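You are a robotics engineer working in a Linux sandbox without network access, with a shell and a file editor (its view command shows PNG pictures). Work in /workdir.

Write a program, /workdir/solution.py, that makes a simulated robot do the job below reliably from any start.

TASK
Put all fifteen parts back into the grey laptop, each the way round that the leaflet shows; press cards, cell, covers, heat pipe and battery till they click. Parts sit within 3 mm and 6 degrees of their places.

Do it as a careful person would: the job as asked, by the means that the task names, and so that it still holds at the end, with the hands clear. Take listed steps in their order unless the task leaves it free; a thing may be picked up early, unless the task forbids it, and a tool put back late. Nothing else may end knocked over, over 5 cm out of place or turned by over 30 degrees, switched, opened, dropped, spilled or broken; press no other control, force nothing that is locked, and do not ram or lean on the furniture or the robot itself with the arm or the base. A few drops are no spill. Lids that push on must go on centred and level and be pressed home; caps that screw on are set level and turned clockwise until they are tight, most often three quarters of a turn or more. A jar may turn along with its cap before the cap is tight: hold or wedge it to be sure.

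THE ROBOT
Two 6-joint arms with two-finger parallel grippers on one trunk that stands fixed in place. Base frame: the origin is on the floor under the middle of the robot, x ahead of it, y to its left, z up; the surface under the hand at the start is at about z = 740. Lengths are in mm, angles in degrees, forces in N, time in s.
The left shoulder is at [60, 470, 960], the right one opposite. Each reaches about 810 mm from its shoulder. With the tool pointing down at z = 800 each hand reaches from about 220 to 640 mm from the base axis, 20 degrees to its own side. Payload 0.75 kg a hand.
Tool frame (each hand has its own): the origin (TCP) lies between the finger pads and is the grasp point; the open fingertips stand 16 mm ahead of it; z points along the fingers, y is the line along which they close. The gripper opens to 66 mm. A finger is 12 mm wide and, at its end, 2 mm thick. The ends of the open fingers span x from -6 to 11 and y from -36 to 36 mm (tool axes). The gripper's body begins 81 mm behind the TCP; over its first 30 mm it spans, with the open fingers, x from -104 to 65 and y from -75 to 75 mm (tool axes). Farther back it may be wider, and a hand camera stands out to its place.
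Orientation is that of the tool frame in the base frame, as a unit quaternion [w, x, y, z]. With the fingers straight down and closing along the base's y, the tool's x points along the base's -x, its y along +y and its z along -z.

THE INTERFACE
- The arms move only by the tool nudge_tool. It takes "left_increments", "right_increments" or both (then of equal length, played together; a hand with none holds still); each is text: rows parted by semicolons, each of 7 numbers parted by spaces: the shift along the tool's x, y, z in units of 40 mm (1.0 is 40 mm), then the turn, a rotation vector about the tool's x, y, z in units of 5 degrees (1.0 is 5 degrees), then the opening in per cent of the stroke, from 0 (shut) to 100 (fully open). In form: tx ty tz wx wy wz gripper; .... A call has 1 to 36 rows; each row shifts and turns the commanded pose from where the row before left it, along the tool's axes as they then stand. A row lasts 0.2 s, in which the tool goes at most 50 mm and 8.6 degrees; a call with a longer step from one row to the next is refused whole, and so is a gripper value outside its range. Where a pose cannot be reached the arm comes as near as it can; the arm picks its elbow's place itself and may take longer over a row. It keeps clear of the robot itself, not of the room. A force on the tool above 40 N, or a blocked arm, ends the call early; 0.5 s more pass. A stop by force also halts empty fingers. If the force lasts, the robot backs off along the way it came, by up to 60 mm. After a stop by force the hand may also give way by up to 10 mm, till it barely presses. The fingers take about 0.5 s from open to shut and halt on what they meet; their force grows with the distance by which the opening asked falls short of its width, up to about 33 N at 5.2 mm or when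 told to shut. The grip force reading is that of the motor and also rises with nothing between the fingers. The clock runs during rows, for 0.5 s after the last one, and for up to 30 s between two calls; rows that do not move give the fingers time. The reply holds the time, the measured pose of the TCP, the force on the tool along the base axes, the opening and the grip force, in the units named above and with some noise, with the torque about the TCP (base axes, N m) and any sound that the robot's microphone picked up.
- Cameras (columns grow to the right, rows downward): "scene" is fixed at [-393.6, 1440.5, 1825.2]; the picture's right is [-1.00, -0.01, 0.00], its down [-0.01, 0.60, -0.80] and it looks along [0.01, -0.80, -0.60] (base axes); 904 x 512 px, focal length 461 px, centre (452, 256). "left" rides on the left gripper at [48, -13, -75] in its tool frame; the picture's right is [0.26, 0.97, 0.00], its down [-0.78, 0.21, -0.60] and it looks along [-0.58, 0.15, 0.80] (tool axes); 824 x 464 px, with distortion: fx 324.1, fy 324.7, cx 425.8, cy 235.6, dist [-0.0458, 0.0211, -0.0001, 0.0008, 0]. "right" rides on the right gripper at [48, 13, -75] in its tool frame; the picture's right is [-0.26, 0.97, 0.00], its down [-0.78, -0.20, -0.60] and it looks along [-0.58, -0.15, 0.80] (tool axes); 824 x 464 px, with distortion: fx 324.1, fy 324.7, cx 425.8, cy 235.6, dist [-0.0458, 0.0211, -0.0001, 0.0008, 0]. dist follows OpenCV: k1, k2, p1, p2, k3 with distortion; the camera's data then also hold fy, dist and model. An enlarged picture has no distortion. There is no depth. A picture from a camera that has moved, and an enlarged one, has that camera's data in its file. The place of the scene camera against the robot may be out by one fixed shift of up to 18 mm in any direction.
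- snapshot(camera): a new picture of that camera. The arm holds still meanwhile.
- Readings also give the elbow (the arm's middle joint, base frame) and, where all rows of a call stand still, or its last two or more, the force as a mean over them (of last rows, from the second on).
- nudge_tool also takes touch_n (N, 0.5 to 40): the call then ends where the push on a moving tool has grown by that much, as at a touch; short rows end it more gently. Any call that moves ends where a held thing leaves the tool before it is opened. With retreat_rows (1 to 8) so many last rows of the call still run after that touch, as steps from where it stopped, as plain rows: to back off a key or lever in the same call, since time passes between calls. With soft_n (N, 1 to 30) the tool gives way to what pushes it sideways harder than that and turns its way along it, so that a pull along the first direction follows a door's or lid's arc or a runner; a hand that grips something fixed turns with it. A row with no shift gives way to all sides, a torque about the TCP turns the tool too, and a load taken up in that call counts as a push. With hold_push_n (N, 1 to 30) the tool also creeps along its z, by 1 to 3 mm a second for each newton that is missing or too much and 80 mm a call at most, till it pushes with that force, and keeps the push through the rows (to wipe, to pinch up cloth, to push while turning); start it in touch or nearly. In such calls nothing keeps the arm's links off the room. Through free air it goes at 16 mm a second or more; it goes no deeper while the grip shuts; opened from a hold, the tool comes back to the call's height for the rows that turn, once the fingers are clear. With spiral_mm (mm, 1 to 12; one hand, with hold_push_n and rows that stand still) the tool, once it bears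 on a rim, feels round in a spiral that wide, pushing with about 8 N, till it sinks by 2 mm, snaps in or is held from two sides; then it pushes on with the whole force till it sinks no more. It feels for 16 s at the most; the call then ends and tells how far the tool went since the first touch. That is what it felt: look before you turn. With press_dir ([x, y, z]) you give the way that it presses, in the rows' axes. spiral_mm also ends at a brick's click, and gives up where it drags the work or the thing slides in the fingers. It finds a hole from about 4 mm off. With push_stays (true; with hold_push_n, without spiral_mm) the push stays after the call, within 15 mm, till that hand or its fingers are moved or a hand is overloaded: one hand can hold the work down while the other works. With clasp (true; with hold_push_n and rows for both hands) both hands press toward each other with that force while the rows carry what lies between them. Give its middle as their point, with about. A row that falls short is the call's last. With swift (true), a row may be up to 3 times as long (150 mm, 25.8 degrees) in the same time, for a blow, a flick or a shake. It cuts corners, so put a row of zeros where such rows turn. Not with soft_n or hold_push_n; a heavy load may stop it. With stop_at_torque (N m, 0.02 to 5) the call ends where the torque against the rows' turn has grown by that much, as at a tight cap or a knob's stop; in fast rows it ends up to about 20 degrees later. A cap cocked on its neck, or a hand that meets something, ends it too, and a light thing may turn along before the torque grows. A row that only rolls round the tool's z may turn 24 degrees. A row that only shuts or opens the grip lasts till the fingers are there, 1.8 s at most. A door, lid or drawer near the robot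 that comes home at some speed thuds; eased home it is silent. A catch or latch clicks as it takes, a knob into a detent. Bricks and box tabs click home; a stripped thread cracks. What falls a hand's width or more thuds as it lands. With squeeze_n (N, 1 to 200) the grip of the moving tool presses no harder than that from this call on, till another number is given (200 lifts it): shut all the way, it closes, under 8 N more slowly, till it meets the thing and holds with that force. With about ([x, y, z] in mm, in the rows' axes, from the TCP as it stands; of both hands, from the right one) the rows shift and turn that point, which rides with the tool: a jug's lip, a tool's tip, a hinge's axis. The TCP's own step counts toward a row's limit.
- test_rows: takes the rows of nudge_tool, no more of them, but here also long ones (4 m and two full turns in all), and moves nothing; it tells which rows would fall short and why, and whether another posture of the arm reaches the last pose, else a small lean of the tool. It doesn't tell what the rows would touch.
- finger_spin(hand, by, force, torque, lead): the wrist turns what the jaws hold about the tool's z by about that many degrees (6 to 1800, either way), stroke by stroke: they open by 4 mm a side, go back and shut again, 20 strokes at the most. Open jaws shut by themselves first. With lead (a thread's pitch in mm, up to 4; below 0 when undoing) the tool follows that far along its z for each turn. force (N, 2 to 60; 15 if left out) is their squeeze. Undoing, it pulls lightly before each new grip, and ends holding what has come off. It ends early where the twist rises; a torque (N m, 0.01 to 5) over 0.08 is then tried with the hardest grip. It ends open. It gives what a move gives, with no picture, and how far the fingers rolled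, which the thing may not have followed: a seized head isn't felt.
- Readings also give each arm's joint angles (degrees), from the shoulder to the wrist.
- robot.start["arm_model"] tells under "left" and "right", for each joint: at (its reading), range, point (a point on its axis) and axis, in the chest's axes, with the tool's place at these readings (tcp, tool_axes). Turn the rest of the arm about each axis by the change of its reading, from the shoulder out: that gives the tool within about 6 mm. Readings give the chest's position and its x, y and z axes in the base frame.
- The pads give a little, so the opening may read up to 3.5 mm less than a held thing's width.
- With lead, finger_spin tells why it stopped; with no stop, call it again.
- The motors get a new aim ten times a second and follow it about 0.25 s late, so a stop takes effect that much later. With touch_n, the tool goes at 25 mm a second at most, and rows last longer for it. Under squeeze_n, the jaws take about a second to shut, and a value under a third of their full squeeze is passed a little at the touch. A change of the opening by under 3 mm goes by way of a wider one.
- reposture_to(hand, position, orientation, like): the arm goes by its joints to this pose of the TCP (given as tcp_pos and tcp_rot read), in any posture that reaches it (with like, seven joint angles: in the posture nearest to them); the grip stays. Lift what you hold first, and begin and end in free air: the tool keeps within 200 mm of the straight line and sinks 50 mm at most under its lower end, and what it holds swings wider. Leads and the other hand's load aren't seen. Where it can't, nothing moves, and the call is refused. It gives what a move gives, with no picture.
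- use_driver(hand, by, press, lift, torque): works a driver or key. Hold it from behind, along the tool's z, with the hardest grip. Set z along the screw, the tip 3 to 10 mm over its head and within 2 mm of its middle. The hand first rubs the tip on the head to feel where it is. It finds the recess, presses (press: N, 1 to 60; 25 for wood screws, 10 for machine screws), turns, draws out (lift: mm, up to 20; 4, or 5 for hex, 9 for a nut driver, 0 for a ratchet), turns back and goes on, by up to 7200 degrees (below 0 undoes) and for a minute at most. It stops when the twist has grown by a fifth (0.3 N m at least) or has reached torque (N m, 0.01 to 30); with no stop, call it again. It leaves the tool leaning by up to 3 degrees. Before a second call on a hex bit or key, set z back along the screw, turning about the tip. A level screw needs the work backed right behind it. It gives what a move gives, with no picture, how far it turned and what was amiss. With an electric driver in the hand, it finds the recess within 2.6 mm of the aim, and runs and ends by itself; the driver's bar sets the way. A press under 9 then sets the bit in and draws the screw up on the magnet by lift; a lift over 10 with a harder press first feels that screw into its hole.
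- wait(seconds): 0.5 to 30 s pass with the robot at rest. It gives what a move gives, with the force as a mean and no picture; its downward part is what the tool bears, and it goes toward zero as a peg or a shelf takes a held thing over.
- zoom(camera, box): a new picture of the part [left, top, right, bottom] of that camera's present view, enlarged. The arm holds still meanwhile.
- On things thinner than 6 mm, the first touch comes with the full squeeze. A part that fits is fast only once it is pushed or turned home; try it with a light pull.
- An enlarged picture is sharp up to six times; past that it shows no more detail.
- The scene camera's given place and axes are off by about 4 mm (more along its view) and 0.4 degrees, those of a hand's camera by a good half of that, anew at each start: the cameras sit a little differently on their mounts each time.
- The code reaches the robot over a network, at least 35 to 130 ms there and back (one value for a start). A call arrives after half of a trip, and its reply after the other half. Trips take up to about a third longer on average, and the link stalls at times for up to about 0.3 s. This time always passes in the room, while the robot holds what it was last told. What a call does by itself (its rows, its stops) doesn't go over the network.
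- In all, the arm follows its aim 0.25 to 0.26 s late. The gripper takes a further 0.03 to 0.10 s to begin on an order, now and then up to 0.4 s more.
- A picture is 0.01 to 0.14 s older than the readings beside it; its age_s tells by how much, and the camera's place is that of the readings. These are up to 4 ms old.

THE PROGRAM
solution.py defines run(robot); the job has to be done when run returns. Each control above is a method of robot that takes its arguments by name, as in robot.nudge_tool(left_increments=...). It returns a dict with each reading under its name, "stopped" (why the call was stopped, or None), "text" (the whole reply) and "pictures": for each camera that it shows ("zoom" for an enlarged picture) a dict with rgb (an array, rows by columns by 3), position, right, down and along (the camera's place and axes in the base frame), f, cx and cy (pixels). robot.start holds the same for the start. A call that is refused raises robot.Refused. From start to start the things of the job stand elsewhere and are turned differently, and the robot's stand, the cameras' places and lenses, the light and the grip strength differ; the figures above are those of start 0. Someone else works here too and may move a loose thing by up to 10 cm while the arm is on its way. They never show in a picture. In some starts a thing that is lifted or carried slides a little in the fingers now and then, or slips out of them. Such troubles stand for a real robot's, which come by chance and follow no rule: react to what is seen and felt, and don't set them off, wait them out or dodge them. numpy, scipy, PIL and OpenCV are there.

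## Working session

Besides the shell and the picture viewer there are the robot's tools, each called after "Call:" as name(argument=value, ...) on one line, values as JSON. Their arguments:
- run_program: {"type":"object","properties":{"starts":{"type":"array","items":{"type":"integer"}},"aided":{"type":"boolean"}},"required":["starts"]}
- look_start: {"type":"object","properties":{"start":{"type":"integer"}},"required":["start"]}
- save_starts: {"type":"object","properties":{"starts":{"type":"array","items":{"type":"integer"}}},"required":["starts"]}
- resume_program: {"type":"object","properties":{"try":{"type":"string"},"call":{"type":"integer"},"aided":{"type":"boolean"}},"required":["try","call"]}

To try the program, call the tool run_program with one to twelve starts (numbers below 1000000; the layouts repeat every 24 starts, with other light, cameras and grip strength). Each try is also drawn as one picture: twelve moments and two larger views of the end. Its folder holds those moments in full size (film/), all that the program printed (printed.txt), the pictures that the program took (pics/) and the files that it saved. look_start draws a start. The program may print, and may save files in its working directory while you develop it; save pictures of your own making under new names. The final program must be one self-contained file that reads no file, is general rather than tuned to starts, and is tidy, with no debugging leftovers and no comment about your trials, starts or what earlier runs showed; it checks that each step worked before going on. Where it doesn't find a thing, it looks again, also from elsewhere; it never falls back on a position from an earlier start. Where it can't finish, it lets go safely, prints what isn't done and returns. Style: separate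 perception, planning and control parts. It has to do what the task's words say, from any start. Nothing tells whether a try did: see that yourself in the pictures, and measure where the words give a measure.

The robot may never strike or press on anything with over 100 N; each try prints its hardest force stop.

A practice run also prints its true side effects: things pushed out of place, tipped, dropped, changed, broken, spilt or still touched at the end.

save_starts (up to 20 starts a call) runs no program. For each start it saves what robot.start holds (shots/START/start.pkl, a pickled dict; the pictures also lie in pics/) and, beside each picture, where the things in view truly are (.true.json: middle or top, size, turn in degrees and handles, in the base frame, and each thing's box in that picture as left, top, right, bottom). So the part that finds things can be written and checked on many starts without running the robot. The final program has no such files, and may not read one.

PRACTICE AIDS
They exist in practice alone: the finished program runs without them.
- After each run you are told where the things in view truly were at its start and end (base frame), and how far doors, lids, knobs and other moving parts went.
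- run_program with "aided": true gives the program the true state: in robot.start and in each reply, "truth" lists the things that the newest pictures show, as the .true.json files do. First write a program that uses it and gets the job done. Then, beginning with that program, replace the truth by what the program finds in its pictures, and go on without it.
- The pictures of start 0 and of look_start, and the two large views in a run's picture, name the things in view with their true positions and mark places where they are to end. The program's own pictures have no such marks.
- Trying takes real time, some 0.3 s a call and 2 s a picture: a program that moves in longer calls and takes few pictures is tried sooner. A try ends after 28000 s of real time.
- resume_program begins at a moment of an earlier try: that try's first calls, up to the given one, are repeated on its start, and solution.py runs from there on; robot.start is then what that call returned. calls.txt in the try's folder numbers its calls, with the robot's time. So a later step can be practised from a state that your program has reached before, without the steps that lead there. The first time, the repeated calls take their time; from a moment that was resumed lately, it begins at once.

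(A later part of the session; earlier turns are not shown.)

```bash
cd /workdir; cat runs/017_start28/notes.txt | cut -c1-220 | head -200; cat runs/017_start28/printed.txt | head -80
```

```text
  61.0 #32 calibrated [598.58  35.25 751.13] [0.89 0.8  0.49 0.73 0.32 1.8  0.97 0.97 0.93] [array([ 0.24,  0.18, -0.53,  0.5 , -1.28, -1.33]), array([-1.41,  0.83, -0.52,  1.56, -0.22,  0.09])]
  61.0 #32 leaflet [-95. 235.]
  61.0 #32   discover [0, 1, 2, 3, 4, 8, 9, 10, 11] 1 [('heat pipe', 401, 37, -95)] missing ['speaker', 'touchpad', 'fan', 'memory module', 'port board', 'wireless card', 'clock cell', 'drive card', 'shield', 'heat sprea
  61.0 #32   discover [5, 6, 7, 12, 13, 14] 11 [('shield', 475, -408, 65), ('heat spreader', 581, 335, -90), ('fan', 646, -321, -175), ('fan', 512, 293, -25), ('touchpad', 494, 442, -88), ('memory module', 583, -274, -83
  61.0 #32 == haul state 0
  95.0 #34     laptop 15 0.95 311 [ 1.27 -4.34  0.85] [-0.66  0.1  -0.  ] z 752.0
  96.7 #36     laptop 16 0.86 255 [0.32 2.76 0.92] [ 0.23 -1.13  0.  ] z 752.9
  97.9 #37     creep 1 [ 3.   4.4 -0.6 -0.9 -0.5 -0.6] -> [ 0.7 -0.5  1.1 -2.4  0.1 -0.4] 1.3
 100.6 #39     creep 1 [-2.2  1.5 -1.4  0.   0.4  0.3] -> [ 0.3  0.8  0.1  0.  -0.1  0.2] 0.9
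 103.6 #41     heard None stopped stopped in row 4 (left hand): the held thing left the tool; the commanded pose is now the measured one nudge_tool
 103.6 #41   HAUL left 1 [-25.  28.   0.   0.   0.   0.] went [-4.82  6.77  6.78 -0.4  -0.3  -0.19] gap 0.1
 103.6 #41 !! drawing the laptop nearer: stopped in row 4 (left hand): the held thing left the tool; the commanded pose is now the measured one
 115.7 #46   refound laptop True [ 0.29  0.65 -0.75] 1.0
 115.7 #46 == bay 0 speaker state 1
 115.7 #46 PICK speaker [746. 456. 740.] left cost 6.9 pitch 35 spin -24 width 24 at [-0.  2.  7.]
 120.5 #48     sight 18 0.97 325 [-2.83 -1.75 -1.75] [0.16 0.97 0.32] at [743.2 454.3 738.3] tilt 1.0
 122.1 #50     sight 19 0.94 325 [0.22 0.09 0.32] [0.01 0.59 0.12] at [743.4 454.4 738.6] tilt 1.6
 123.3 #51     creep 1 [-2.2  1.5 -1.9 -0.2 -0.1  0. ] -> [-0.4  1.1  0.8  0.1 -0.1 -0.3] 1.2
 124.6 #53     sight 20 0.92 325 [ 0.18 -0.43  0.62] [-0.45  1.35 -0.09] at [743.6 454.  739.2] tilt 2.9
 127.9 #56     creep 3 [-0.5 -1.3 -0.8 -0.6 -1.2 -0.4] -> [-0.2  1.1  0.8 -0.8 -0.4 -1.2] 2.0
 131.0 #59     inhand 21 0.94 253 [5.72 1.35 0.73] [ 2.77 -0.63 -1.1 ] at [750.8 453.1 761.1] tilt 1.0
 131.0 #59   held gap 23.0 tip in part [[1.1, 12.2, 2.1], [1.4, 4.3, 8.2]] turn [-0.1 -2.8  1.3]
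 134.1 #60     heard None stopped stopped in row 11 (left hand): the held thing left the tool; the commanded pose is now the measured one nudge_tool
 134.1 #60 !! speaker: stopped in row 11 (left hand): the held thing left the tool; the commanded pose is now the measured one
 146.8 #65   discover [22] 1 [] missing ['speaker']
 149.0 #67   discover [23] 1 [] missing ['speaker']
 151.7 #69   discover [24] 1 [('speaker', 702, 330, 124)] missing []
 151.7 #69 PICK speaker [702. 330. 742.] left cost 3.0 pitch 32 spin 0 width 24 at [0. 8. 7.]
 161.6 #72     sight 25 0.96 325 [ 0.07 -1.08  0.07] [ 6.82 -1.11  0.18] at [702.1 329.3 742.2] tilt 6.9
 163.2 #74     sight 26 0.91 325 [0.15 0.26 0.57] [-0.67  0.39 -0.04] at [702.3 329.6 742.8] tilt 6.2
 164.4 #75     creep 1 [1.5 0.6 0.4 0.6 0.1 0. ] -> [-0.   0.1  0.1  0.3 -0.1 -0.2] 0.1
 165.9 #77     sight 27 0.93 325 [-0.    0.18  0.36] [-0.46 -0.14 -0.05] at [702.3 329.8 743.2] tilt 5.8
 167.1 #78     creep 1 [-1.9  0.7 -3.1  1.1  1.1  0. ] -> [ 1.2 -0.2  0.5  0.5  0.3  0.8] 1.6
 170.2 #81     inhand 28 0.95 254 [ 0.32 -1.02  0.62] [-0.07 -0.38  0.36] at [702.3 330.  766.7] tilt 5.5
 170.2 #81   held gap 22.6 tip in part [[1.1, 12.8, 2.8], [1.1, 4.3, 8.1]] turn [ 0.5  0.1 -0.1]
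 173.7 #83     inhand 29 0.95 254 [0.21 0.13 0.  ] [-1.01 -0.85 -0.02] at [531.3 169.3 784.4] tilt 1.5
 173.7 #83     laptop 29 0.93 1288 [ 0.24 -2.69  0.24] [-0.06 -0.02  0.  ] z 752.4
 173.7 #83   land at [-137.   -72.4   -2.3] 0
 175.4 #85     inhand 30 0.96 254 [-0.11 -0.13 -0.16] [ 0.93  0.62 -0.02] at [526.3 167.2 754.2] tilt 1.2
 175.4 #85     laptop 30 0.90 714 [-0.06 -0.41 -0.26] [-0.13  0.03  0.  ] z 752.1
 175.4 #85     off [-0.6   1.15  4.15] [ 0.88  0.66 -0.03]
 182.1 #91     creep 6 [ 2.4 -0.5  3.5  0.4 -1.2  0. ] -> [-0.  -0.4  1.  -0.1 -0.4  0.6] 0.5
 183.3 #93     inhand 31 0.96 255 [ 0.22 -0.03  0.1 ] [-1.16  0.06  0.06] at [527.5 167.6 750.1] tilt 0.5
 183.3 #93     laptop 31 0.88 642 [ 0.13  0.21 -0.01] [-0.04  0.03  0.  ] z 752.1
 183.3 #93     off [-0.25 -0.14  0.13] [-0.44  0.34 -0.56]
 183.3 #93   landed [-0.25 -0.14  0.13] [-0.44  0.34 -0.56] 
 187.1 #96     sight 32 0.95 300 [-0.17 -0.06 -0.2 ] [-0.1   0.32 -0.65] at [527.2 167.8 749.7] tilt 0.3
 187.1 #96     laptop 32 0.93 1170 [-0.43  0.06  0.19] [-0.23 -0.05 -0.  ] z 752.3
 187.1 #96   LIES speaker [-0.23 -0.05 -0.44] [-0.29  0.24 -0.56] 
 187.1 #96 == done 0
 187.1 #96 == bay 1 speaker state 2
 187.1 #96 PICK speaker [ 659. -427.  742.] right cost 0.0 pitch 14 spin 0 width 24 at [0. 2. 5.]
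 206.7 #101     sight 33 0.97 325 [-1.74  1.27  4.15] [ 0.29  0.13 -0.29] at [ 657.3 -425.7  745.9] tilt 0.3
 208.0 #103     sight 34 0.98 325 [ 0.06 -0.29  0.45] [ 0.38  0.05 -0.04] at [ 657.3 -426.   746.4] tilt 0.7
 208.0 #103     creep 0 [-1.4  0.2  1.3  0.1 -0.1  0.3] -> [-1.4  0.2  1.3  0.1 -0.1  0.3] 1.4
 209.4 #105     sight 35 0.97 325 [-0.15 -0.27  0.03] [ 0.12 -0.06 -0.01] at [ 657.2 -426.3  746.4] tilt 0.8
 210.6 #106     creep 1 [-0.5 -1.5 -1.4 -0.3 -0.5 -0.2] -> [-1.3  0.3 -0.6 -0.1 -0.3  0.1] 1.8
 213.7 #109     inhand 36 0.96 250 [ 0.21 -0.01 -0.15] [ 0.17 -0.12  0.02] at [ 657.9 -427.2  770. ] tilt 1.2
 213.7 #109   held gap 23.1 tip in part [[0.1, -1.8, 4.8], [0.1, 8.0, 7.1]] turn [-0.1  0.4 -0. ]
 217.6 #111     inhand 37 0.93 254 [-0.14 -0.11 -2.13] [-0.21 -0.13  0.09] at [ 527.9 -111.2  766.9] tilt 1.5
 217.6 #111     laptop 37 0.83 801 [-1.37  4.22  0.02] [0.26 0.41 0.  ] z 752.3
 217.6 #111   land at [137.  -72.4  -2.3] 0
 219.1 #113     inhand 38 0.96 255 [ 0.24  0.13 -0.52] [ 1.77  0.21 -0.26] at [529.9 -99.6 755.4] tilt 2.6
 219.1 #113     laptop 38 0.82 775 [-0.12 -0.28  0.39] [0.18 0.31 0.  ] z 752.7
 219.1 #113     off [-2.29  2.89  5.93] [ 2.2   0.66 -0.46]
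 227.8 #121     creep 8 [-1.7 -1.3  1.7 -0.4  1.9  0.5] -> [0.8 1.1 1.3 0.7 0.5 0.5] 1.0
 229.0 #123     inhand 39 0.94 255 [ 0.01 -0.   -0.06] [ 0.13 -0.04  0.04] at [ 526.8 -102.7  750.6] tilt 1.0
 229.0 #123     laptop 39 0.81 639 [-0.08 -0.22  0.16] [0.35 0.29 0.  ] z 752.9
 229.0 #123     off [ 0.6  -0.25  1.17] [ 0.55 -0.77 -0.14]
 229.0 #123   landed [ 0.6  -0.25  1.17] [ 0.55 -0.77 -0.14] 
 232.8 #126     sight 40 0.94 324 [-0.38  0.21 -0.23] [0.51 0.04 0.05] at [ 526.7 -101.9  749.2] tilt 0.9
 232.8 #126     laptop 40 0.85 911 [-0.08  0.59 -0.58] [0.1  0.42 0.  ] z 752.3
 232.8 #126   LIES speaker [ 0.44 -0.2   0.33] [ 0.77 -0.09  0.09] 
 232.8 #126 == done 1
 232.8 #126 == bay 2 touchpad state 3
 232.8 #126 PICK touchpad [494. 442. 752.] left cost 3.8 pitch 21 spin 0 width 54 at [-25.   0.   1.]
 245.9 #130     sight 41 0.90 480 [ 2.65 -1.66  1.1 ] [ 0.39  0.65 -0.07] at [496.2 440.4 753.1] tilt 0.8
 245.9 #130     sight 41 0.65 446 [ 2.62 -1.59  0.98] [-0.15 -0.59 -0.01] at [496.2 440.4 753. ] tilt 0.6
 247.7 #132     sight 42 0.90 490 [-0.71 -0.    0.51] [ 0.27 -0.01 -0.13] at [495.5 440.4 753.6] tilt 0.9
 247.7 #132     creep 0 [-1.3  0.5 -0.4  0.3 -0.2 -0.1] -> [-1.3  0.5 -0.4  0.3 -0.2 -0.1] 1.4
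 249.2 #134     sight 43 0.92 471 [ 0.29 -0.12  0.09] [-0.04 -0.   -0.04] at [495.8 440.3 753.7] tilt 0.9
 250.5 #135     creep 1 [-1.8  0.8 -1.8 -0.   0.2 -0.2] -> [ 0.7  0.2  0.5 -0.4  0.2  0.3] 1.3
 252.3 #136 !! touchpad: the fingers missed the touchpad
 257.9 #140   discover [44] 1 [('touchpad', 515, 436, -101)] missing []
 257.9 #140 PICK touchpad [515. 436. 751.] left cost 5.1 pitch 38 spin 0 width 54 at [32.  0.  2.]
 261.8 #142     sight 45 0.83 597 [0.22 2.67 1.62] [-9.84 -1.47 -0.06] at [515.  438.4 752.9] tilt 9.9
 261.8 #142     sight 45 0.66 601 [0.31 2.6  2.  ] [10.01  1.67  0.01] at [515.1 438.3 753.3] tilt 10.1
 263.9 #144     sight 46 0.86 601 [ 0.31 -0.32 -0.13] [ 1.32 -0.41 -0.16] at [515.3 438.1 752.8] tilt 8.7
 263.9 #144     creep 0 [ 0.4 -0.2 -1.7 -0.9 -1.6 -0.1] -> [ 0.4 -0.2 -1.7 -0.9 -1.6 -0.1] 1.0
 265.6 #146     sight 47 0.84 602 [-0.68  0.5  -0.14] [ 0.32 -0.01 -0.04] at [514.6 438.6 752.7] tilt 8.4
 268.0 #148     creep 2 [-1.1  0.6 -2.2  0.1  0.3  0.1] -> [-0.7  0.4 -0.7 -0.1  0.4 -0.1] 1.7
 270.0 #149 !! touchpad: the fingers missed the touchpad
 275.4 #153   discover [48] 1 [('touchpad', 525, 433, -96)] missing []
 275.4 #153 PICK touchpad [525. 433. 751.] left cost 6.6 pitch 38 spin 0 width 54 at [32.  0.  2.]
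 279.4 #155     sight 49 0.84 597 [0.48 2.53 0.96] [-8.9  -0.43  0.03] at [525.3 435.3 751.5] tilt 8.9
 279.4 #155     sight 49 0.66 601 [0.56 2.54 1.22] [8.97 0.68 0.06] at [525.4 435.3 751.7] tilt 9.0
 281.4 #157     sight 50 0.85 602 [-0.39  0.35 -0.25] [ 1.6  -0.39 -0.12] at [524.9 435.6 751.2] tilt 7.3
 281.4 #157     creep 0 [ 0.5  0.4  1.  -0.5 -2.  -0.2] -> [ 0.5  0.4  1.  -0.5 -2.  -0.2] 1.1
 283.2 #159     sight 51 0.85 600 [-0.27 -0.27  0.18] [ 0.32 -0.12  0.03] at [524.6 435.3 751.4] tilt 7.0
 286.6 #162     creep 3 [-2.8 -0.5 -2.2  0.1 -0.2  0. ] -> [ 0.4  0.6 -0.9  0.9 -0.2  0.1] 2.0
 288.7 #163 !! touchpad: the fingers missed the touchpad
 294.1 #167   discover [52] 1 [('touchpad', 525, 433, -95)] missing []
 294.1 #167 PICK touchpad [525. 433. 751.] left cost 7.5 pitch 14 spin 0 width 54 at [-12.   0.   0.]
 298.0 #169     sight 53 0.87 540 [ 0.3  -0.43  0.02] [-7.91  0.14 -0.15] at [524.9 432.1 750.8] tilt 7.9
 298.0 #169     sight 53 0.64 545 [ 0.34 -0.26  0.1 ] [ 7.88  0.46 -0.08] at [525.  432.3 750.9] tilt 7.9
 300.1 #171     sight 54 0.88 509 [0.19 0.08 0.39] [-0.11 -0.26 -0.16] at [525.1 432.2 751.2] tilt 8.0
 301.4 #172     creep 1 [ 3.3 -0.3  1.5 -0.5 -0.5 -0.4] -> [ 0.9  0.1  0.1 -0.4 -0.2 -0.1] 0.9
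 302.6 #174     sight 55 0.88 518 [-0.54 -0.08 -0.09] [-0.13 -0.11  0.13] at [524.6 432.1 751.1] tilt 8.2
 303.9 #175     creep 1 [-1.9  1.2 -2.   0.1  0.6  0.4] -> [-0.8 -0.  -0.3 -2.3  0.2  0.7] 1.4
 305.8 #176 !! touchpad: the fingers missed the touchpad
 311.4 #180   discover [56] 1 [('touchpad', 525, 433, -96)] missing []
 311.4 #180 PICK touchpad [525. 433. 751.] left cost 8.1 pitch 38 spin 0 width 54 at [32.  0.  2.]
 315.4 #182     sight 57 0.84 599 [1.06 2.24 0.18] [-8.67 -0.54  0.3 ] at [525.6 435.  751.2] tilt 8.7
 315.4 #182     sight 57 0.65 601 [1.13 2.22 0.44] [8.84 0.66 0.34] at [525.6 435.  751.4] tilt 8.9
 317.6 #184     sight 58 0.85 595 [0.02 0.07 0.09] [ 1.44 -0.24 -0.1 ] at [525.6 435.1 751.2] tilt 7.3
 320.0 #186     creep 2 [ 2.9 -0.6  0.5 -0.4 -2.2 -0.3] -> [-0.3 -0.2  0.9 -0.2 -0.3  0.9] 0.5
 321.3 #188     sight 59 0.85 596 [-0.34  0.11  0.12] [ 0.21 -0.03 -0.1 ] at [525.2 435.2 751.4] tilt 7.1
 323.6 #190     creep 2 [-2.8  0.5 -0.7  0.2 -0.   0.2] -> [ 0.5 -0.2 -0.1  0.3 -0.6  0.3] 0.7
 325.5 #191 !! touchpad: the fingers missed the touchpad
 330.9 #195   discover [60] 1 [('touchpad', 534, 432, -88)] missing []
 330.9 #195 PICK touchpad [534. 432. 749.] left cost 13.1 pitch 38 spin -12 width 54 at [32.  0.  2.]
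 334.9 #197     sight 61 0.76 601 [-0.15  2.42  0.42] [-3.09  0.07  0.04] at [533.4 434.8 749.5] tilt 3.1
 334.9 #197     sight 61 0.56 595 [-0.22  2.48  0.48] [2.1  0.26 0.15] at [533.3 434.9 749.6] tilt 2.1
 337.0 #199     sight 62 0.78 587 [-0.17 -0.07  0.16] [-2.02  0.08  0.07] at [533.2 434.7 749.7] tilt 5.1
 340.6 #202     creep 3 [ 2.6  0.8  1.3  0.1  1.6 -0. ] -> [-1.2  0.3 -0.2 -0.   0.8 -0.6] 1.3
 341.9 #204     sight 63 0.84 603 [ 0.18 -0.02  0.34] [-1.31  0.45 -0.29] at [533.4 434.7 750. ] tilt 6.5
 343.2 #205     creep 1 [ 0.5  0.2 -1.7  0.4  1.7 -0.2] -> [ 0.1 -0.3 -0.6 -0.7  1.  -1.1] 1.4
 345.1 #206 !! touchpad: the fingers missed the touchpad
 350.6 #210   discover [64] 1 [('touchpad', 541, 433, -87)] missing []
 350.6 #210 PICK touchpad [541. 433. 748.] left cost 16.5 pitch 27 spin -12 width 54 at [31.  0.  1.]
 354.5 #212     sight 65 0.81 599 [ 0.65  1.3  -1.32] [ 0.99  0.96 -0.18] at [541.7 434.1 746.5] tilt 1.4
 354.5 #212     sight 65 0.63 598 [ 0.7   1.28 -1.22] [-0.73 -0.98 -0.15] at [541.8 434.1 746.6] tilt 1.2
 356.4 #214     sight 66 0.78 601 [-0.45 -0.1  -0.07] [ 0.04  0.21 -0.26] at [541.3 434.  746.5] tilt 1.6
 356.4 #214     creep 0 [-0.7 -0.1  0.7  0.4  0.2 -0.2] -> [-0.7 -0.1  0.7  0.4  0.2 -0.2] 0.7
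 358.1 #216     sight 67 0.78 600 [-0.12  0.01  0.36] [-0.09 -0.02  0.09] at [541.1 434.  746.8] tilt 1.5
 361.5 #219     creep 3 [-0.2 -0.6 -3.  -0.3  0.3  0.1] -> [-1.1 -0.5 -2.7 -1.3  0.9 -0.7] 5.7
 363.4 #220 !! touchpad: the fingers missed the touchpad
 369.2 #224   discover [68] 1 [('touchpad', 541, 433, -87)] missing []
 369.2 #224 PICK touchpad [541. 433. 748.] left cost 17.4 pitch 35 spin -12 width 54 at [32.  0.  2.]
 373.1 #226     sight 69 0.80 599 [ 0.71  2.53 -1.8 ] [ 1.16  0.94 -0.16] at [541.6 435.5 746.2] tilt 1.5
 373.1 #226     sight 69 0.61 602 [ 0.77  2.51 -1.68] [-0.82 -0.92 -0.11] at [541.7 435.5 746.3] tilt 1.2
 375.3 #228     sight 70 0.76 602 [-0.5  -0.34  0.29] [ 0.07 -0.16 -0.11] at [541.1 435.1 746.5] tilt 1.5
 377.9 #230     creep 2 [-1.9 -0.6 -0.7 -0.1 -0.1 -0.2] -> [ 0.9  0.   1.3 -0.  -0.1  0.2] 0.9
 379.2 #232     sight 71 0.77 601 [ 0.11 -0.09 -0.13] [ 0.01  0.   -0.03] at [541.2 435.1 746.3] tilt 1.5
 382.6 #235     creep 3 [-0.5  0.4 -3.2  0.   0.2 -0.1] -> [-0.9  0.8 -2.8 -2.8  0.6  0.2] 5.9
 384.4 #236 !! touchpad: the fingers missed the touchpad
 390.0 #240   discover [72] 1 [('touchpad', 541, 433, -87)] missing []
 390.0 #240 PICK touchpad [541. 433. 748.] left cost 17.9 pitch -27 spin -12 width 54 at [31. -0.  1.]
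 398.2 #242     sight 73 0.73 274 [ 4.09  3.57 -4.44] [ 0.34 -1.52  0.41] at [545.2 436.6 743.5] tilt 1.6
 398.2 #242     sight 73 0.61 310 [ 4.14  2.97 -3.49] [-0.39 -0.42  0.39] at [545.3 436.  744.4] tilt 0.6
 398.2 #242 == FAILED 2
 398.2 #242 == bay 3 fan state 4
 398.2 #242 PICK fan [512. 293. 748.] left cost 1.5 pitch 35 spin 0 width 54 at [0. 4. 7.]
 403.0 #244     sight 74 0.99 448 [ 2.25 -6.97 -1.34] [-0.34 -0.22  0.52] at [514.3 285.9 746.5] tilt 0.4
 403.0 #244     sight 74 0.48 448 [-0.33 -7.69 -1.27] [-0.28  0.07 -7.44] at [511.8 285.2 746.5] tilt 0.3
 403.0 #244     sight 74 0.59 448 [  0.55 -10.67  -1.26] [-0.01  0.25  0.64] at [512.6 282.2 746.6] tilt 0.3
 403.0 #244     sight 74 0.47 448 [ 3.07 -9.9  -1.32] [-0.06  0.03 -8.37] at [515.2 283.  746.5] tilt 0.1
 405.2 #246     sight 75 0.99 448 [-0.03  0.39 -0.23] [-0.11  0.05  0.06] at [514.3 286.3 746.2] tilt 0.5
 406.5 #247     creep 1 [ 0.9 -1.6  1.9 -0.4 -0.4 -0.1] -> [-0.2 -0.1  2.2  0.1  0.1 -0.3] 0.6
 407.7 #249     sight 76 0.99 449 [-0.12  0.08  0.19] [0.   0.15 0.07] at [514.2 286.4 746.4] tilt 0.4
 409.0 #250     creep 1 [-1.   1.5 -2.6  0.4  0.5  0.1] -> [ 0.3  1.2  0.4  1.4 -0.6  0.1] 1.6
 410.8 #251 !! fan: the fingers missed the fan
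 422.3 #255   discover [77] 1 [('fan', 520, 288, -24)] missing []
 422.3 #255 PICK fan [520. 288. 750.] left cost 3.0 pitch 35 spin 0 width 54 at [0. 4. 7.]
 431.3 #257     sight 78 0.99 448 [-0.45 -2.99 -3.57] [-0.28 -0.18  0.37] at [519.6 284.5 746.3] tilt 0.3
 431.3 #257     sight 78 0.48 448 [-3.04 -3.79 -3.53] [-0.11  0.24 -7.84] at [517.  283.7 746.4] tilt 0.3
 431.3 #257     sight 78 0.58 448 [-2.07 -6.74 -3.47] [0.01 0.2  0.45] at [518.  280.8 746.4] tilt 0.2
 431.3 #257     sight 78 0.46 448 [ 0.45 -5.92 -3.54] [-0.02  0.03 -8.53] at [520.5 281.6 746.4] tilt 0.0
 433.5 #259     sight 79 0.99 447 [-0.14  0.29 -0.16] [-0.09 -0.01 -0.13] at [519.4 284.8 746.2] tilt 0.4
 433.5 #259     creep 0 [ 0.5  0.5 -1.9 -0.2  0.1 -0.2] -> [ 0.5  0.5 -1.9 -0.2  0.1 -0.2] 0.8
 435.2 #261     sight 80 0.98 448 [-0.11  0.1   0.18] [-0.05  0.22  0.08] at [519.3 284.9 746.4] tilt 0.4
 436.4 #262     creep 1 [-1.5  0.8 -1.8  0.4  0.7 -0.2] -> [ 0.2  0.2  0.2  0.7 -0.5  0.1] 0.6
 438.2 #263 !! fan: the fingers missed the fan
 449.4 #267   discover [81] 1 [('fan', 520, 288, -24)] missing []
 449.4 #267 PICK fan [520. 288. 749.] left cost 4.5 pitch 35 spin 0 width 54 at [0. 4. 7.]
 458.3 #269     sight 82 0.98 448 [-0.36 -3.13 -2.99] [-0.29 -0.18  0.41] at [519.4 284.9 746.4] tilt 0.3
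 458.3 #269     sight 82 0.48 448 [-2.95 -3.91 -3.  ] [-0.15  0.16 -7.7 ] at [516.9 284.1 746.4] tilt 0.2
 458.3 #269     sight 82 0.58 448 [-1.98 -6.88 -2.89] [0.04 0.23 0.53] at [517.8 281.1 746.5] tilt 0.2
 458.3 #269     sight 82 0.47 448 [ 0.53 -6.07 -3.04] [ 0.01  0.02 -8.98] at [520.3 281.9 746.3] tilt 0.0
 460.4 #271     sight 83 0.99 448 [-0.31  0.21 -0.39] [-0.1   0.06 -0.08] at [519.1 285.1 746. ] tilt 0.4
 460.4 #271     creep 0 [ 1.1 -0.2 -0.4 -0.4 -0.2  0.2] -> [ 1.1 -0.2 -0.4 -0.4 -0.2  0.2] 1.1
 461.9 #273     sight 84 0.98 445 [ 0.11 -0.26  0.55] [-0.11  0.15  0.06] at [519.2 284.8 746.6] tilt 0.5
 461.9 #273     creep 0 [ 0.9 -0.2 -0.  -0.1  0.5 -0.3] -> [ 0.9 -0.2 -0.  -0.1  0.5 -0.3] 1.0
 463.9 #274 !! fan: the fingers missed the fan
 475.4 #278   discover [85] 1 [('fan', 531, 282, -26)] missing []
 475.4 #278 PICK fan [531. 282. 750.] left cost 6.0 pitch 35 spin 0 width 54 at [0. 4. 7.]
 484.4 #280     sight 86 0.99 448 [-0.33 -3.25 -3.47] [-0.31 -0.33  0.44] at [531.1 278.6 746.1] tilt 0.5
 484.4 #280     sight 86 0.47 448 [-3.24 -4.47 -3.39] [-0.16  0.12  8.89] at [528.2 277.4 746.1] tilt 0.2
 484.4 #280     sight 86 0.59 448 [-2.1  -6.95 -3.38] [0.06 0.32 0.5 ] at [529.3 274.9 746.2] tilt 0.3
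 484.4 #280     sight 86 0.47 448 [ 0.44 -6.22 -3.39] [ 0.08 -0.05 -8.39] at [531.9 275.7 746.1] tilt 0.1
 486.9 #282     sight 87 0.99 447 [-0.43  0.75  0.3 ] [-0.04  0.17 -0.  ] at [530.7 279.4 746.4] tilt 0.4
 488.2 #283     creep 1 [-1.1  1.6 -0.2  0.1  0.4  0.1] -> [ 0.7 -0.4 -0.8 -0.6 -0.  -0.2] 0.9
 489.6 #285     sight 88 0.98 444 [ 0.18 -0.02 -0.08] [-0.03  0.19  0.04] at [530.8 279.3 746.3] tilt 0.4
 491.9 #287     creep 2 [ 0.6 -0.5  1.   0.1  0.1 -0.2] -> [-0.8  0.1  0.5 -0.1  0.2  0.7] 1.3
 493.8 #288 !! fan: the fingers missed the fan
 504.4 #292   discover [89] 1 [('fan', 532, 282, -26)] missing []
 504.4 #292 PICK fan [532. 282. 749.] left cost 7.5 pitch 35 spin 0 width 54 at [0. 4. 7.]
 513.4 #294     sight 90 0.99 448 [ 0.15 -3.36 -3.07] [-0.36 -0.22  0.38] at [532.  278.3 746.2] tilt 0.4
 513.4 #294     sight 90 0.47 448 [-2.73 -4.57 -3.05] [-0.12  0.06  8.9 ] at [529.1 277.1 746.3] tilt 0.1
 513.4 #294     sight 90 0.59 448 [-1.6  -7.05 -2.99] [0.02 0.27 0.53] at [530.2 274.6 746.3] tilt 0.3
104 drawing the laptop nearer: stopped in row 4 (left hand): the held thing left the tool; the commanded pose is n
134 speaker: stopped in row 11 (left hand): the held thing left the tool; the commanded pose is now the measured o
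252 touchpad: the fingers missed the touchpad
270 touchpad: the fingers missed the touchpad
289 touchpad: the fingers missed the touchpad
306 touchpad: the fingers missed the touchpad
326 touchpad: the fingers missed the touchpad
345 touchpad: the fingers missed the touchpad
363 touchpad: the fingers missed the touchpad
384 touchpad: the fingers missed the touchpad
411 fan: the fingers missed the fan
438 fan: the fingers missed the fan
464 fan: the fingers missed the fan
494 fan: the fingers missed the fan
521 fan: the fingers missed the fan
546 fan: the fingers missed the fan
572 fan: the fingers missed the fan
728 memory module: the fingers missed the memory module
746 memory module: the fingers missed the memory module
762 memory module: the fingers missed the memory module
779 memory module: the fingers missed the memory module
798 memory module: the fingers missed the memory module
814 memory module: the fingers missed the memory module
829 memory module: the fingers missed the memory module
844 memory module: the fingers missed the memory module
871 memory module: the fingers missed the memory module
993 wireless card: the fingers missed the wireless card
1007 wireless card: the fingers missed the wireless card
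1023 wireless card: the fingers missed the wireless card
1037 wireless card: the fingers missed the wireless card
1055 wireless card: the fingers missed the wireless card
1078 wireless card: the fingers missed the wireless card
1102 wireless card: the fingers missed the wireless card
1128 wireless card: the fingers missed the wireless card
1187 clock cell: the fingers missed the clock cell
1201 clock cell: the fingers missed the clock cell
1216 clock cell: the fingers missed the clock cell
1238 clock cell: the fingers missed the clock cell
1264 clock cell: the fingers missed the clock cell
1288 clock cell: the fingers missed the clock cell
1307 clock cell: the clock cell or its bay is out of reach
1315 clock cell: the clock cell or its bay is out of reach
1317 clock cell: the clock cell or its bay is out of reach
1326 drive card: the fingers missed the drive card
1417 no drive card is in sight
1431 heat pipe: the fingers missed the heat pipe
1450 heat pipe: the fingers missed the heat pipe
1467 heat pipe: the fingers missed the heat pipe
1484 heat pipe: the fingers missed the heat pipe
1501 heat pipe: the fingers missed the heat pipe
1520 heat pipe: the fingers missed the heat pipe
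1543 heat pipe: the fingers missed the heat pipe
1566 heat pipe: the fingers missed the heat pipe
1584 heat pipe: the fingers missed the heat pipe
1606 touchpad: the fingers missed the touchpad
1700 no touchpad is in sight
1749 memory module: the fingers missed the memory module
1766 memory module: the fingers missed the memory module
1783 memory module: the fingers missed the memory module
1802 memory module: the fingers missed the memory module
1819 memory module: the fingers missed the memory module
1842 memory module: the fingers missed the memory module
1860 memory module: the fingers missed the memory module
1877 memory module: the fingers missed the memory module
1897 wireless card: the fingers missed the wireless card
1940 clock cell: the clock cell or its bay is out of reach
1957 clock cell: the clock cell or its bay is out of reach
1968 clock cell: the clock cell or its bay is out of reach
1980 clock cell: the clock cell or its bay is out of reach
1992 clock cell: the clock cell or its bay is out of reach
1996 clock cell: the clock cell or its bay is out of reach
2003 giving up: stopped in row 4 (left hand): the force on the tool passed its limit at 40 N (the readings are from
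2008 not fitted: touchpad, memory module, clock cell, drive card, shield, heat spreader, heat pipe, battery
```

```bash
cd /workdir; cat src/60_control.py; cat dev/hook.py | head -220
```

```text
# ---------------------------------------------------------------- control

PLAY = np.array([0.3, 2.7, 0.55, 0.42, 0.5, 0.6])          # how far a joint's aim must swing back before it reverses
SCATTER = np.array([0.08, 0.1, 0.08, 0.15, 0.12, 0.2])     # by how much a joint misses a small step
STIFFNESS = np.array([43, 265, 227, 10.4, 37, 10.4])       # N m per radian
ALL_JOINTS, SHOULDER_ONLY = np.ones(6, bool), np.arange(6) == 1
WIDE_FRAME, FULL_FRAME = [190, 0, 660, 264], [0, 0, 824, 464]


class Link:
    """The way to the robot's controls. It listens for the catches: latched tells that one took and has not let go."""

    def __init__(self, robot):
        self.robot, self.latched = robot, False

    def call(self, control, **arguments):
        try:
            reply = getattr(self.robot, control)(**arguments)
        except self.robot.Refused as refusal:
            raise Trouble(f'refused: {refusal}') from refusal
        heard = str(reply.get('heard'))
        self.latched = (self.latched or 'snap' in heard) and 'pop' not in heard
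        return reply


class Arm:
    """One arm with its gripper and camera. Poses and joint angles are true ones: readings plus offsets."""

    def __init__(self, link, side):
        self.link, self.side = link, side
        self.offsets = np.zeros(6)
        self.take_readings(link.robot.start)
        self.aim, self.opening = self.read.copy(), STROKE
        self.sag = np.array([0.05, -0.9, 0.5, 0.0, 0.0, 0.0])    # aim less reading in the middle of the play
        self.way = np.zeros(6)                                   # the way each joint last moved
        self.halted = False
        self.mount = inv(forward(side, self.read)) @ camera_pose(link.robot.start['pictures'][side])

    def take_readings(self, reply):
        rotation = Rotation.from_quat(reply[self.side + '_tcp_rot'], scalar_first=True).as_matrix()
        self.read = inverse(self.side, pose(reply[self.side + '_tcp_pos'], rotation))
        self.gap = reply[self.side + '_finger_gap']

    def holds(self, width):
        return self.opening == 0 and self.gap > width / 2

    @property
    def joints(self):
        return self.read + self.offsets

    @property
    def tool(self):
        return forward(self.side, self.joints)

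    def look(self, frame=FULL_FRAME):
        picture = self.link.call('zoom', camera=self.side, box=frame)['pictures']['zoom']
        return View(picture, self, self.read, self.gap)

    def send(self, aims, rest=0):
        """Play aims for the joints as rows, and then some rows of rest."""
        steps = []
        for aim in aims:
            for q in spaced(self.side, self.aim, aim, 47.0):
                steps.append(inv(forward(self.side, self.aim)) @ forward(self.side, q))
                self.aim = q
        rows = [' '.join(f'{value:.5f}' for value in (*step[:3, 3] / 40, *rotvec(step) / 5, self.opening / STROKE * 100))
                for step in steps + [np.eye(4)] * rest]
        for first in range(0, len(rows), 36):
            reply = self.link.call('nudge_tool', **{self.side + '_increments': ';'.join(rows[first:first + 36])})
            self.take_readings(reply)
            hitches = [reply['stopped']] + [text for name, text in reply.items() if 'out of reach' in name]
            if any(hitches):
                self.aim, self.halted = self.read + self.sag, True
                raise Trouble('; '.join(filter(None, hitches)))

    def regain(self):
        """After a stop the robot's aim is not known: give it a new one outright. The hand must be in free air."""
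        if self.halted:
            self.aim = np.clip(self.read + self.sag, LOWEST_JOINTS, HIGHEST_JOINTS)
            tool = forward(self.side, self.aim)
            self.take_readings(self.link.call(
                'reposture_to', hand=self.side, position=tool[:3, 3].tolist(), like=np.insert(self.aim, 2, 0).tolist(),
                orientation=Rotation.from_matrix(tool[:3, :3]).as_quat(scalar_first=True).tolist()))
            self.halted = False

    def follow(self, path, rest=1, moving=ALL_JOINTS, free=True):
        """Go through joint angles, leading the moving joints by their friction; free: the hand touches nothing."""
        aims, last, way = [], self.joints, np.zeros(6)
        for q in path:
            way = np.where(moving & (np.abs(q - last) > 0.02), np.sign(q - last), way)
            aims.append(np.where(moving, q - self.offsets, self.read) + self.sag + way * PLAY / 2)
            last = q
        self.send(aims, rest)
        self.way = np.where(way != 0, way, self.way)
        if free:
            lag = self.aim - self.read
            self.sag = np.where(way != 0, lag - way * PLAY / 2, np.clip(self.sag, lag - PLAY / 2, lag + PLAY / 2))

    def go(self, q, step=45.0, free=True):
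        self.follow(spaced(self.side, self.joints, q, step), free=free)

    def reach(self, tool, point, step=20.0, free=True):
        self.go(nearest_posture(self.side, tool, self.joints, point), step, free)

    def creep(self, goal, point, weights, tolerance, tries=4):
        """Bring the tool to a near pose, each time by the joints that promise the least miss.

        weights turns a pose_error into the misses that count, in mm. Returns the miss that is left.
        """
        for left in range(tries, -1, -1):
            miss = weights @ pose_error(self.tool, goal, point)
            if norm(miss) < tolerance or not left:
                break
            effects, options = weights @ jacobian(self.side, self.joints, point), []
            for choice in itertools.product((False, True), repeat=6):
                used = effects * choice
                step = np.linalg.solve(used.T @ used + 0.02 * np.eye(6), used.T @ miss)
                scatter = (SCATTER + 0.1 * PLAY * (step * self.way < 0)) * np.linalg.norm(used, axis=0)
                if ((self.joints + step > LOWEST_JOINTS - 3) & (self.joints + step < HIGHEST_JOINTS + 2)).all():
                    options.append((math.hypot(norm(miss - used @ step), norm(scatter)), np.array(choice), step))
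            _, choice, step = min(options, key=lambda option: option[0])
            if not choice.any():
                break
            self.follow([self.joints + step], moving=choice)
        return norm(miss)

    def rise(self, height, free=True):
        """Go up, or down, by the shoulder alone."""
        self.follow(spaced(self.side, self.joints, raised(self.side, self.joints, height), 6.0), 1, SHOULDER_ONLY, free)

    def haul(self, goal, point):
        """Drag something heavy to a pose, adding to the aim whatever the load holds the hand back by."""
        unloaded = self.sag
        try:
            for _ in range(5):
                if norm(pose_error(self.tool, goal, point)[:2]) > 4:
                    self.reach(goal, point, 6)
        finally:
            self.sag = unloaded
        self.follow([self.joints], free=False)

    def give(self, q, force, point):
        """How far the joints must aim beyond a posture for a point of the tool to push straight down."""
        return np.degrees(-np.degrees(jacobian(self.side, q, point)[2]) * force / 1000 / STIFFNESS)

    def lean(self, force, point, rest=1):
        """Push straight down with a point of the tool that already touches something."""
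        aim = self.read + self.sag + SHOULDER_ONLY * PLAY / 2 + self.give(self.joints, force, point)
        self.send(np.linspace(self.aim, aim, 3)[1:], rest)

    def stroke(self, move, force, point):
        """Draw a point of the tool that already touches something sideways, pushing down all the while."""
        path = [nearest_posture(self.side, shift(*share * move) @ self.tool, self.joints, point)
                for share in np.linspace(0, 1, 9)]
        self.follow([q + self.give(q, force, point) for q in path], free=False)

    def set_opening(self, opening, rest=3):
        self.opening = float(np.clip(opening, 0, STROKE))
        self.send([], rest)

# ---- development only
import pickle, time, traceback, base64, zlib, sys, builtins
np.set_printoptions(suppress=True, precision=2, linewidth=200)
LOG, SEEN, MOVES, NOW, CALLS, STATES, TAG, JOB = [], [], [], [0.0], [0], [], [''], []
NOTES, REPLY = open('notes.txt', 'w'), [None]
def note(*a): builtins.print(f'{NOW[0]:6.1f} #{CALLS[0]}', *a, flush=True, file=NOTES)
def print(*a): note('!!', *a); builtins.print(f'{NOW[0]:.0f}', str(a[0])[:110])
def wrapped(owner, name):
    def deco(f):
        old = owner[name] if isinstance(owner, dict) else getattr(owner, name)
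        new = lambda *a, **k: f(old, *a, **k)
        owner.__setitem__(name, new) if isinstance(owner, dict) else setattr(owner, name, new)
    return deco
G = globals()
@wrapped(Arm, 'look')
def _(old, self, *a):
    v = old(self, *a); v.number = len(LOG); s = JOB[0].scene
    LOG.append(dict(side=self.side, jpg=cv2.imencode('.jpg', v.image.astype('u1'), [1, 96])[1], lens=v.lens, joints=v.joints, gap=v.gap, offsets=self.offsets.copy(), mount=self.mount.copy(), given=None, t=NOW[0], tag=TAG[0], by=sys._getframe(2).f_code.co_name + '/' + sys._getframe(3).f_code.co_name, call=CALLS[0],
                    seated=s and {BAYS.index(b): T for b, T in s.seated.items()}, loose=s and [(p.model.name, p.pose) for p in s.loose], laptop=s and s.laptop))
    return v
@wrapped(Arm, 'send')
def _(old, self, aims, rest=0):
    before = self.aim.copy(), self.read.copy()
    try: old(self, aims, rest)
    finally:
        r = REPLY[0] or self.link.robot.start
        MOVES.append(dict(side=self.side, before=before, aim=self.aim.copy(), read=self.read.copy(), n=len(aims), t=r['time_s'], sag=self.sag.copy(), force=r[self.side + '_ft_force'], torque=r[self.side + '_ft_torque'], gap=self.gap, opening=self.opening, call=CALLS[0], by=sys._getframe(2).f_code.co_name))
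@wrapped(Link, 'call')
def _(old, self, control, **k):
    CALLS[0] += 1; r = old(self, control, **k); NOW[0] = r.get('time_s', NOW[0])
    if control != 'zoom': REPLY[0] = r
    if r.get('heard') or r.get('stopped'): note('    heard', r.get('heard'), 'stopped', r.get('stopped'), control)
    return r
def seen(kind, view, model, guess, s):
    SEEN.append((view.number, model.name, s.pose, guess, s.support))
    note('    ' + kind, view.number, f'{s.support:.2f} {s.length:.0f}', s.pose[:3, 3] - guess[:3, 3], rotvec(inv(guess) @ s.pose), 'at', s.pose[:3, 3].round(1), f'tilt {tilt_of(s.pose):.1f}'); return s
@wrapped(G, 'sight')
def _(old, view, model, guess, doubt): return seen('sight', view, model, guess, old(view, model, guess, doubt))
@wrapped(G, 'sight_held')
def _(old, view, model, held): return seen('inhand', view, model, view.tool @ held, old(view, model, held))
LAST = [None]
@wrapped(G, 'fit')
def _(old, *a): LAST[0] = old(*a); return LAST[0]
@wrapped(Scene, 'track_laptop')
def _(old, self, view, *a):
    b = self.laptop
    try: old(self, view, *a)
    finally:
        s = LAST[0]; SEEN.append((view.number, 'laptop', s.pose, b, s.support))
        note('    laptop', view.number, f'{s.support:.2f} {s.length:.0f}', s.pose[:3, 3] - b[:3, 3], rotvec(inv(self.level) @ s.pose), f'z {s.pose[2, 3]:.1f}')
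@wrapped(Scene, 'discover')
def _(old, self, views, models):
    before = list(self.loose); r = old(self, views, models)
    note('  discover', [v.number for v in views], len(models), [(p.model.name, *p.pose[:2, 3].round().astype(int).tolist(), round(yaw_of(p.pose))) for p in self.loose if p not in before], 'missing', [m.name for m in self.wanted()]); return r
@wrapped(G, 'calibrate_joints')
def _(old, arms, *a):
    r = old(arms, *a); note('calibrated', r[0][:3, 3], r[1], [arm.offsets for arm in arms]); return r
@wrapped(Arm, 'creep')
def _(old, self, goal, point, *a):
    c, e = CALLS[0], pose_error(self.tool, goal, point); r = old(self, goal, point, *a)
    note('    creep', CALLS[0] - c, e.round(1), '->', pose_error(self.tool, goal, point).round(1), f'{r:.1f}'); return r
@wrapped(Errand, 'best_pick')
def _(old, self, tried):
    p = old(self, tried)
    if p.side: note('PICK', self.model.name, self.part.pose[:3, 3].round(), p.side, f'cost {p.cost:.1f} pitch {np.degrees(np.arcsin(p.grasp.part_tool()[2, 0])):.0f} spin {p.spin} width {p.grasp.hold.width} at', apply(p.grasp.part_tool(), TIP).round(0))
    return p
@wrapped(Job, 'grip')
def _(old, self, arm, model, lying, pick):
    r = old(self, arm, model, lying, pick); note(f'  held gap {arm.gap}', 'tip in part', apply(inv(r), FINGERTIP).round(1).tolist(), 'turn', rotvec(r @ pick.grasp.part_tool()).round(1)); return r
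LAND = [None, None]
@wrapped(Job, 'land')
def _(old, self, arm, model, held, standing, entry):
    note('  land at', standing[:3, 3], round(tilt_of(standing))); LAND[:] = standing, held
    try: old(self, arm, model, held, standing, entry)
    finally: LAND[0] = None
    e = inv(self.scene.laptop @ standing) @ arm.tool @ LAND[1]; note('  landed', e[:3, 3], rotvec(e), 'latched' * self.link.latched)
@wrapped(Job, 'check_hold')
def _(old, self, arm, model, held):
    r = LAND[1] = old(self, arm, model, held)
    if LAND[0] is not None: e = inv(self.scene.laptop @ LAND[0]) @ arm.tool @ r; note('    off', e[:3, 3], rotvec(e))
    return r
@wrapped(Arm, 'lean')
def _(old, self, force, point, *a):
    old(self, force, point, *a); note('    lean', force, apply(inv(JOB[0].scene.laptop) @ self.tool, point), REPLY[0][self.side + '_ft_force'])
@wrapped(Job, 'inspect')
def _(old, self, arm, part):
    lying = inv(self.scene.level) @ part.pose; r = old(self, arm, part); note('  LIES', part.model.name, (inv(lying) @ r)[:3, 3], rotvec(inv(lying) @ r), 'latched' * self.link.latched); return r
@wrapped(G, 'find_leaflet')
def _(old, views, laptop):
    r = old(views, laptop); note('leaflet', (inv(laptop) @ r)[:2, 3]); return r
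@wrapped(Arm, 'stroke')
def _(old, self, move, force, point):
    b = self.tool; old(self, move, force, point); note('  STROKE', self.side, move, 'went', pose_error(b, self.tool, point), REPLY[0][self.side + '_ft_force'])
@wrapped(Arm, 'haul')
def _(old, self, goal, point):
    b, c = self.tool, CALLS[0]
    try: old(self, goal, point)
    finally: note('  HAUL', self.side, CALLS[0] - c, pose_error(b, goal, point), 'went', pose_error(b, self.tool, point), 'gap', self.gap)
@wrapped(Job, 'refind_laptop')
def _(old, self, *a):
    b = self.scene.laptop; r = old(self, *a); note('  refound laptop', r, self.scene.laptop[:3, 3] - b[:3, 3], f'{yaw_of(inv(b) @ self.scene.laptop):.1f}'); return r
@wrapped(Job, 'draw_laptop_nearer')
def _(old, self): STATES.append(state(self)); note('== haul state', len(STATES) - 1); old(self)
@wrapped(Job, 'refit')
def _(old, self, bay):
    if bay in self.scene.seated: return
    STATES.append(state(self)); TAG[0] = BAYS.index(bay); note('== bay', TAG[0], bay.model.name, 'state', len(STATES) - 1); old(self, bay)
    note('== done' if bay in self.scene.seated else '== FAILED', TAG[0])
@wrapped(Job, '__init__')
def _(old, self, robot): JOB[:] = [self]; old(self, robot)
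def dump(**extra): pickle.dump(dict(views=LOG, seen=SEEN, moves=MOVES, states=STATES, **extra), open('log.pkl', 'wb'))
def state(job):
    s = job.scene
    return dict(calls=CALLS[0], bay=len(STATES), arms={k: {n: v for n, v in a.__dict__.items() if n != 'link'} for k, a in job.arms.items()},
                busy=job.busy and job.busy.side, laptop=s.laptop, surroundings=s.surroundings, loose=[(p.model.name, p.pose) for p in s.loose], seated={BAYS.index(b): T for b, T in s.seated.items()})
def restore(robot, st):
    job = Job.__new__(Job); job.arms = {}; job.link = Link(robot); CALLS[0] = st['calls']; models = {b.model.name: b.model for b in BAYS}; JOB[:] = [job]
    for k, d in st['arms'].items():
        a = job.arms[k] = Arm.__new__(Arm); a.link = job.link; a.__dict__.update(d)
    job.busy = job.arms.get(st['busy']); s = job.scene = Scene(st['laptop']); s.surroundings = st['surroundings']
    s.loose = [Part(models[n], T) for n, T in st['loose']]; s.seated = {BAYS[k]: T for k, T in st['seated'].items()}
    return job
_run = run
def run(robot):
    t = time.process_time()
    try: _run(robot)
    except Exception: traceback.print_exc(file=sys.stdout)
    note('cpu', round(time.process_time() - t), 'views', len(LOG)); dump()
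```

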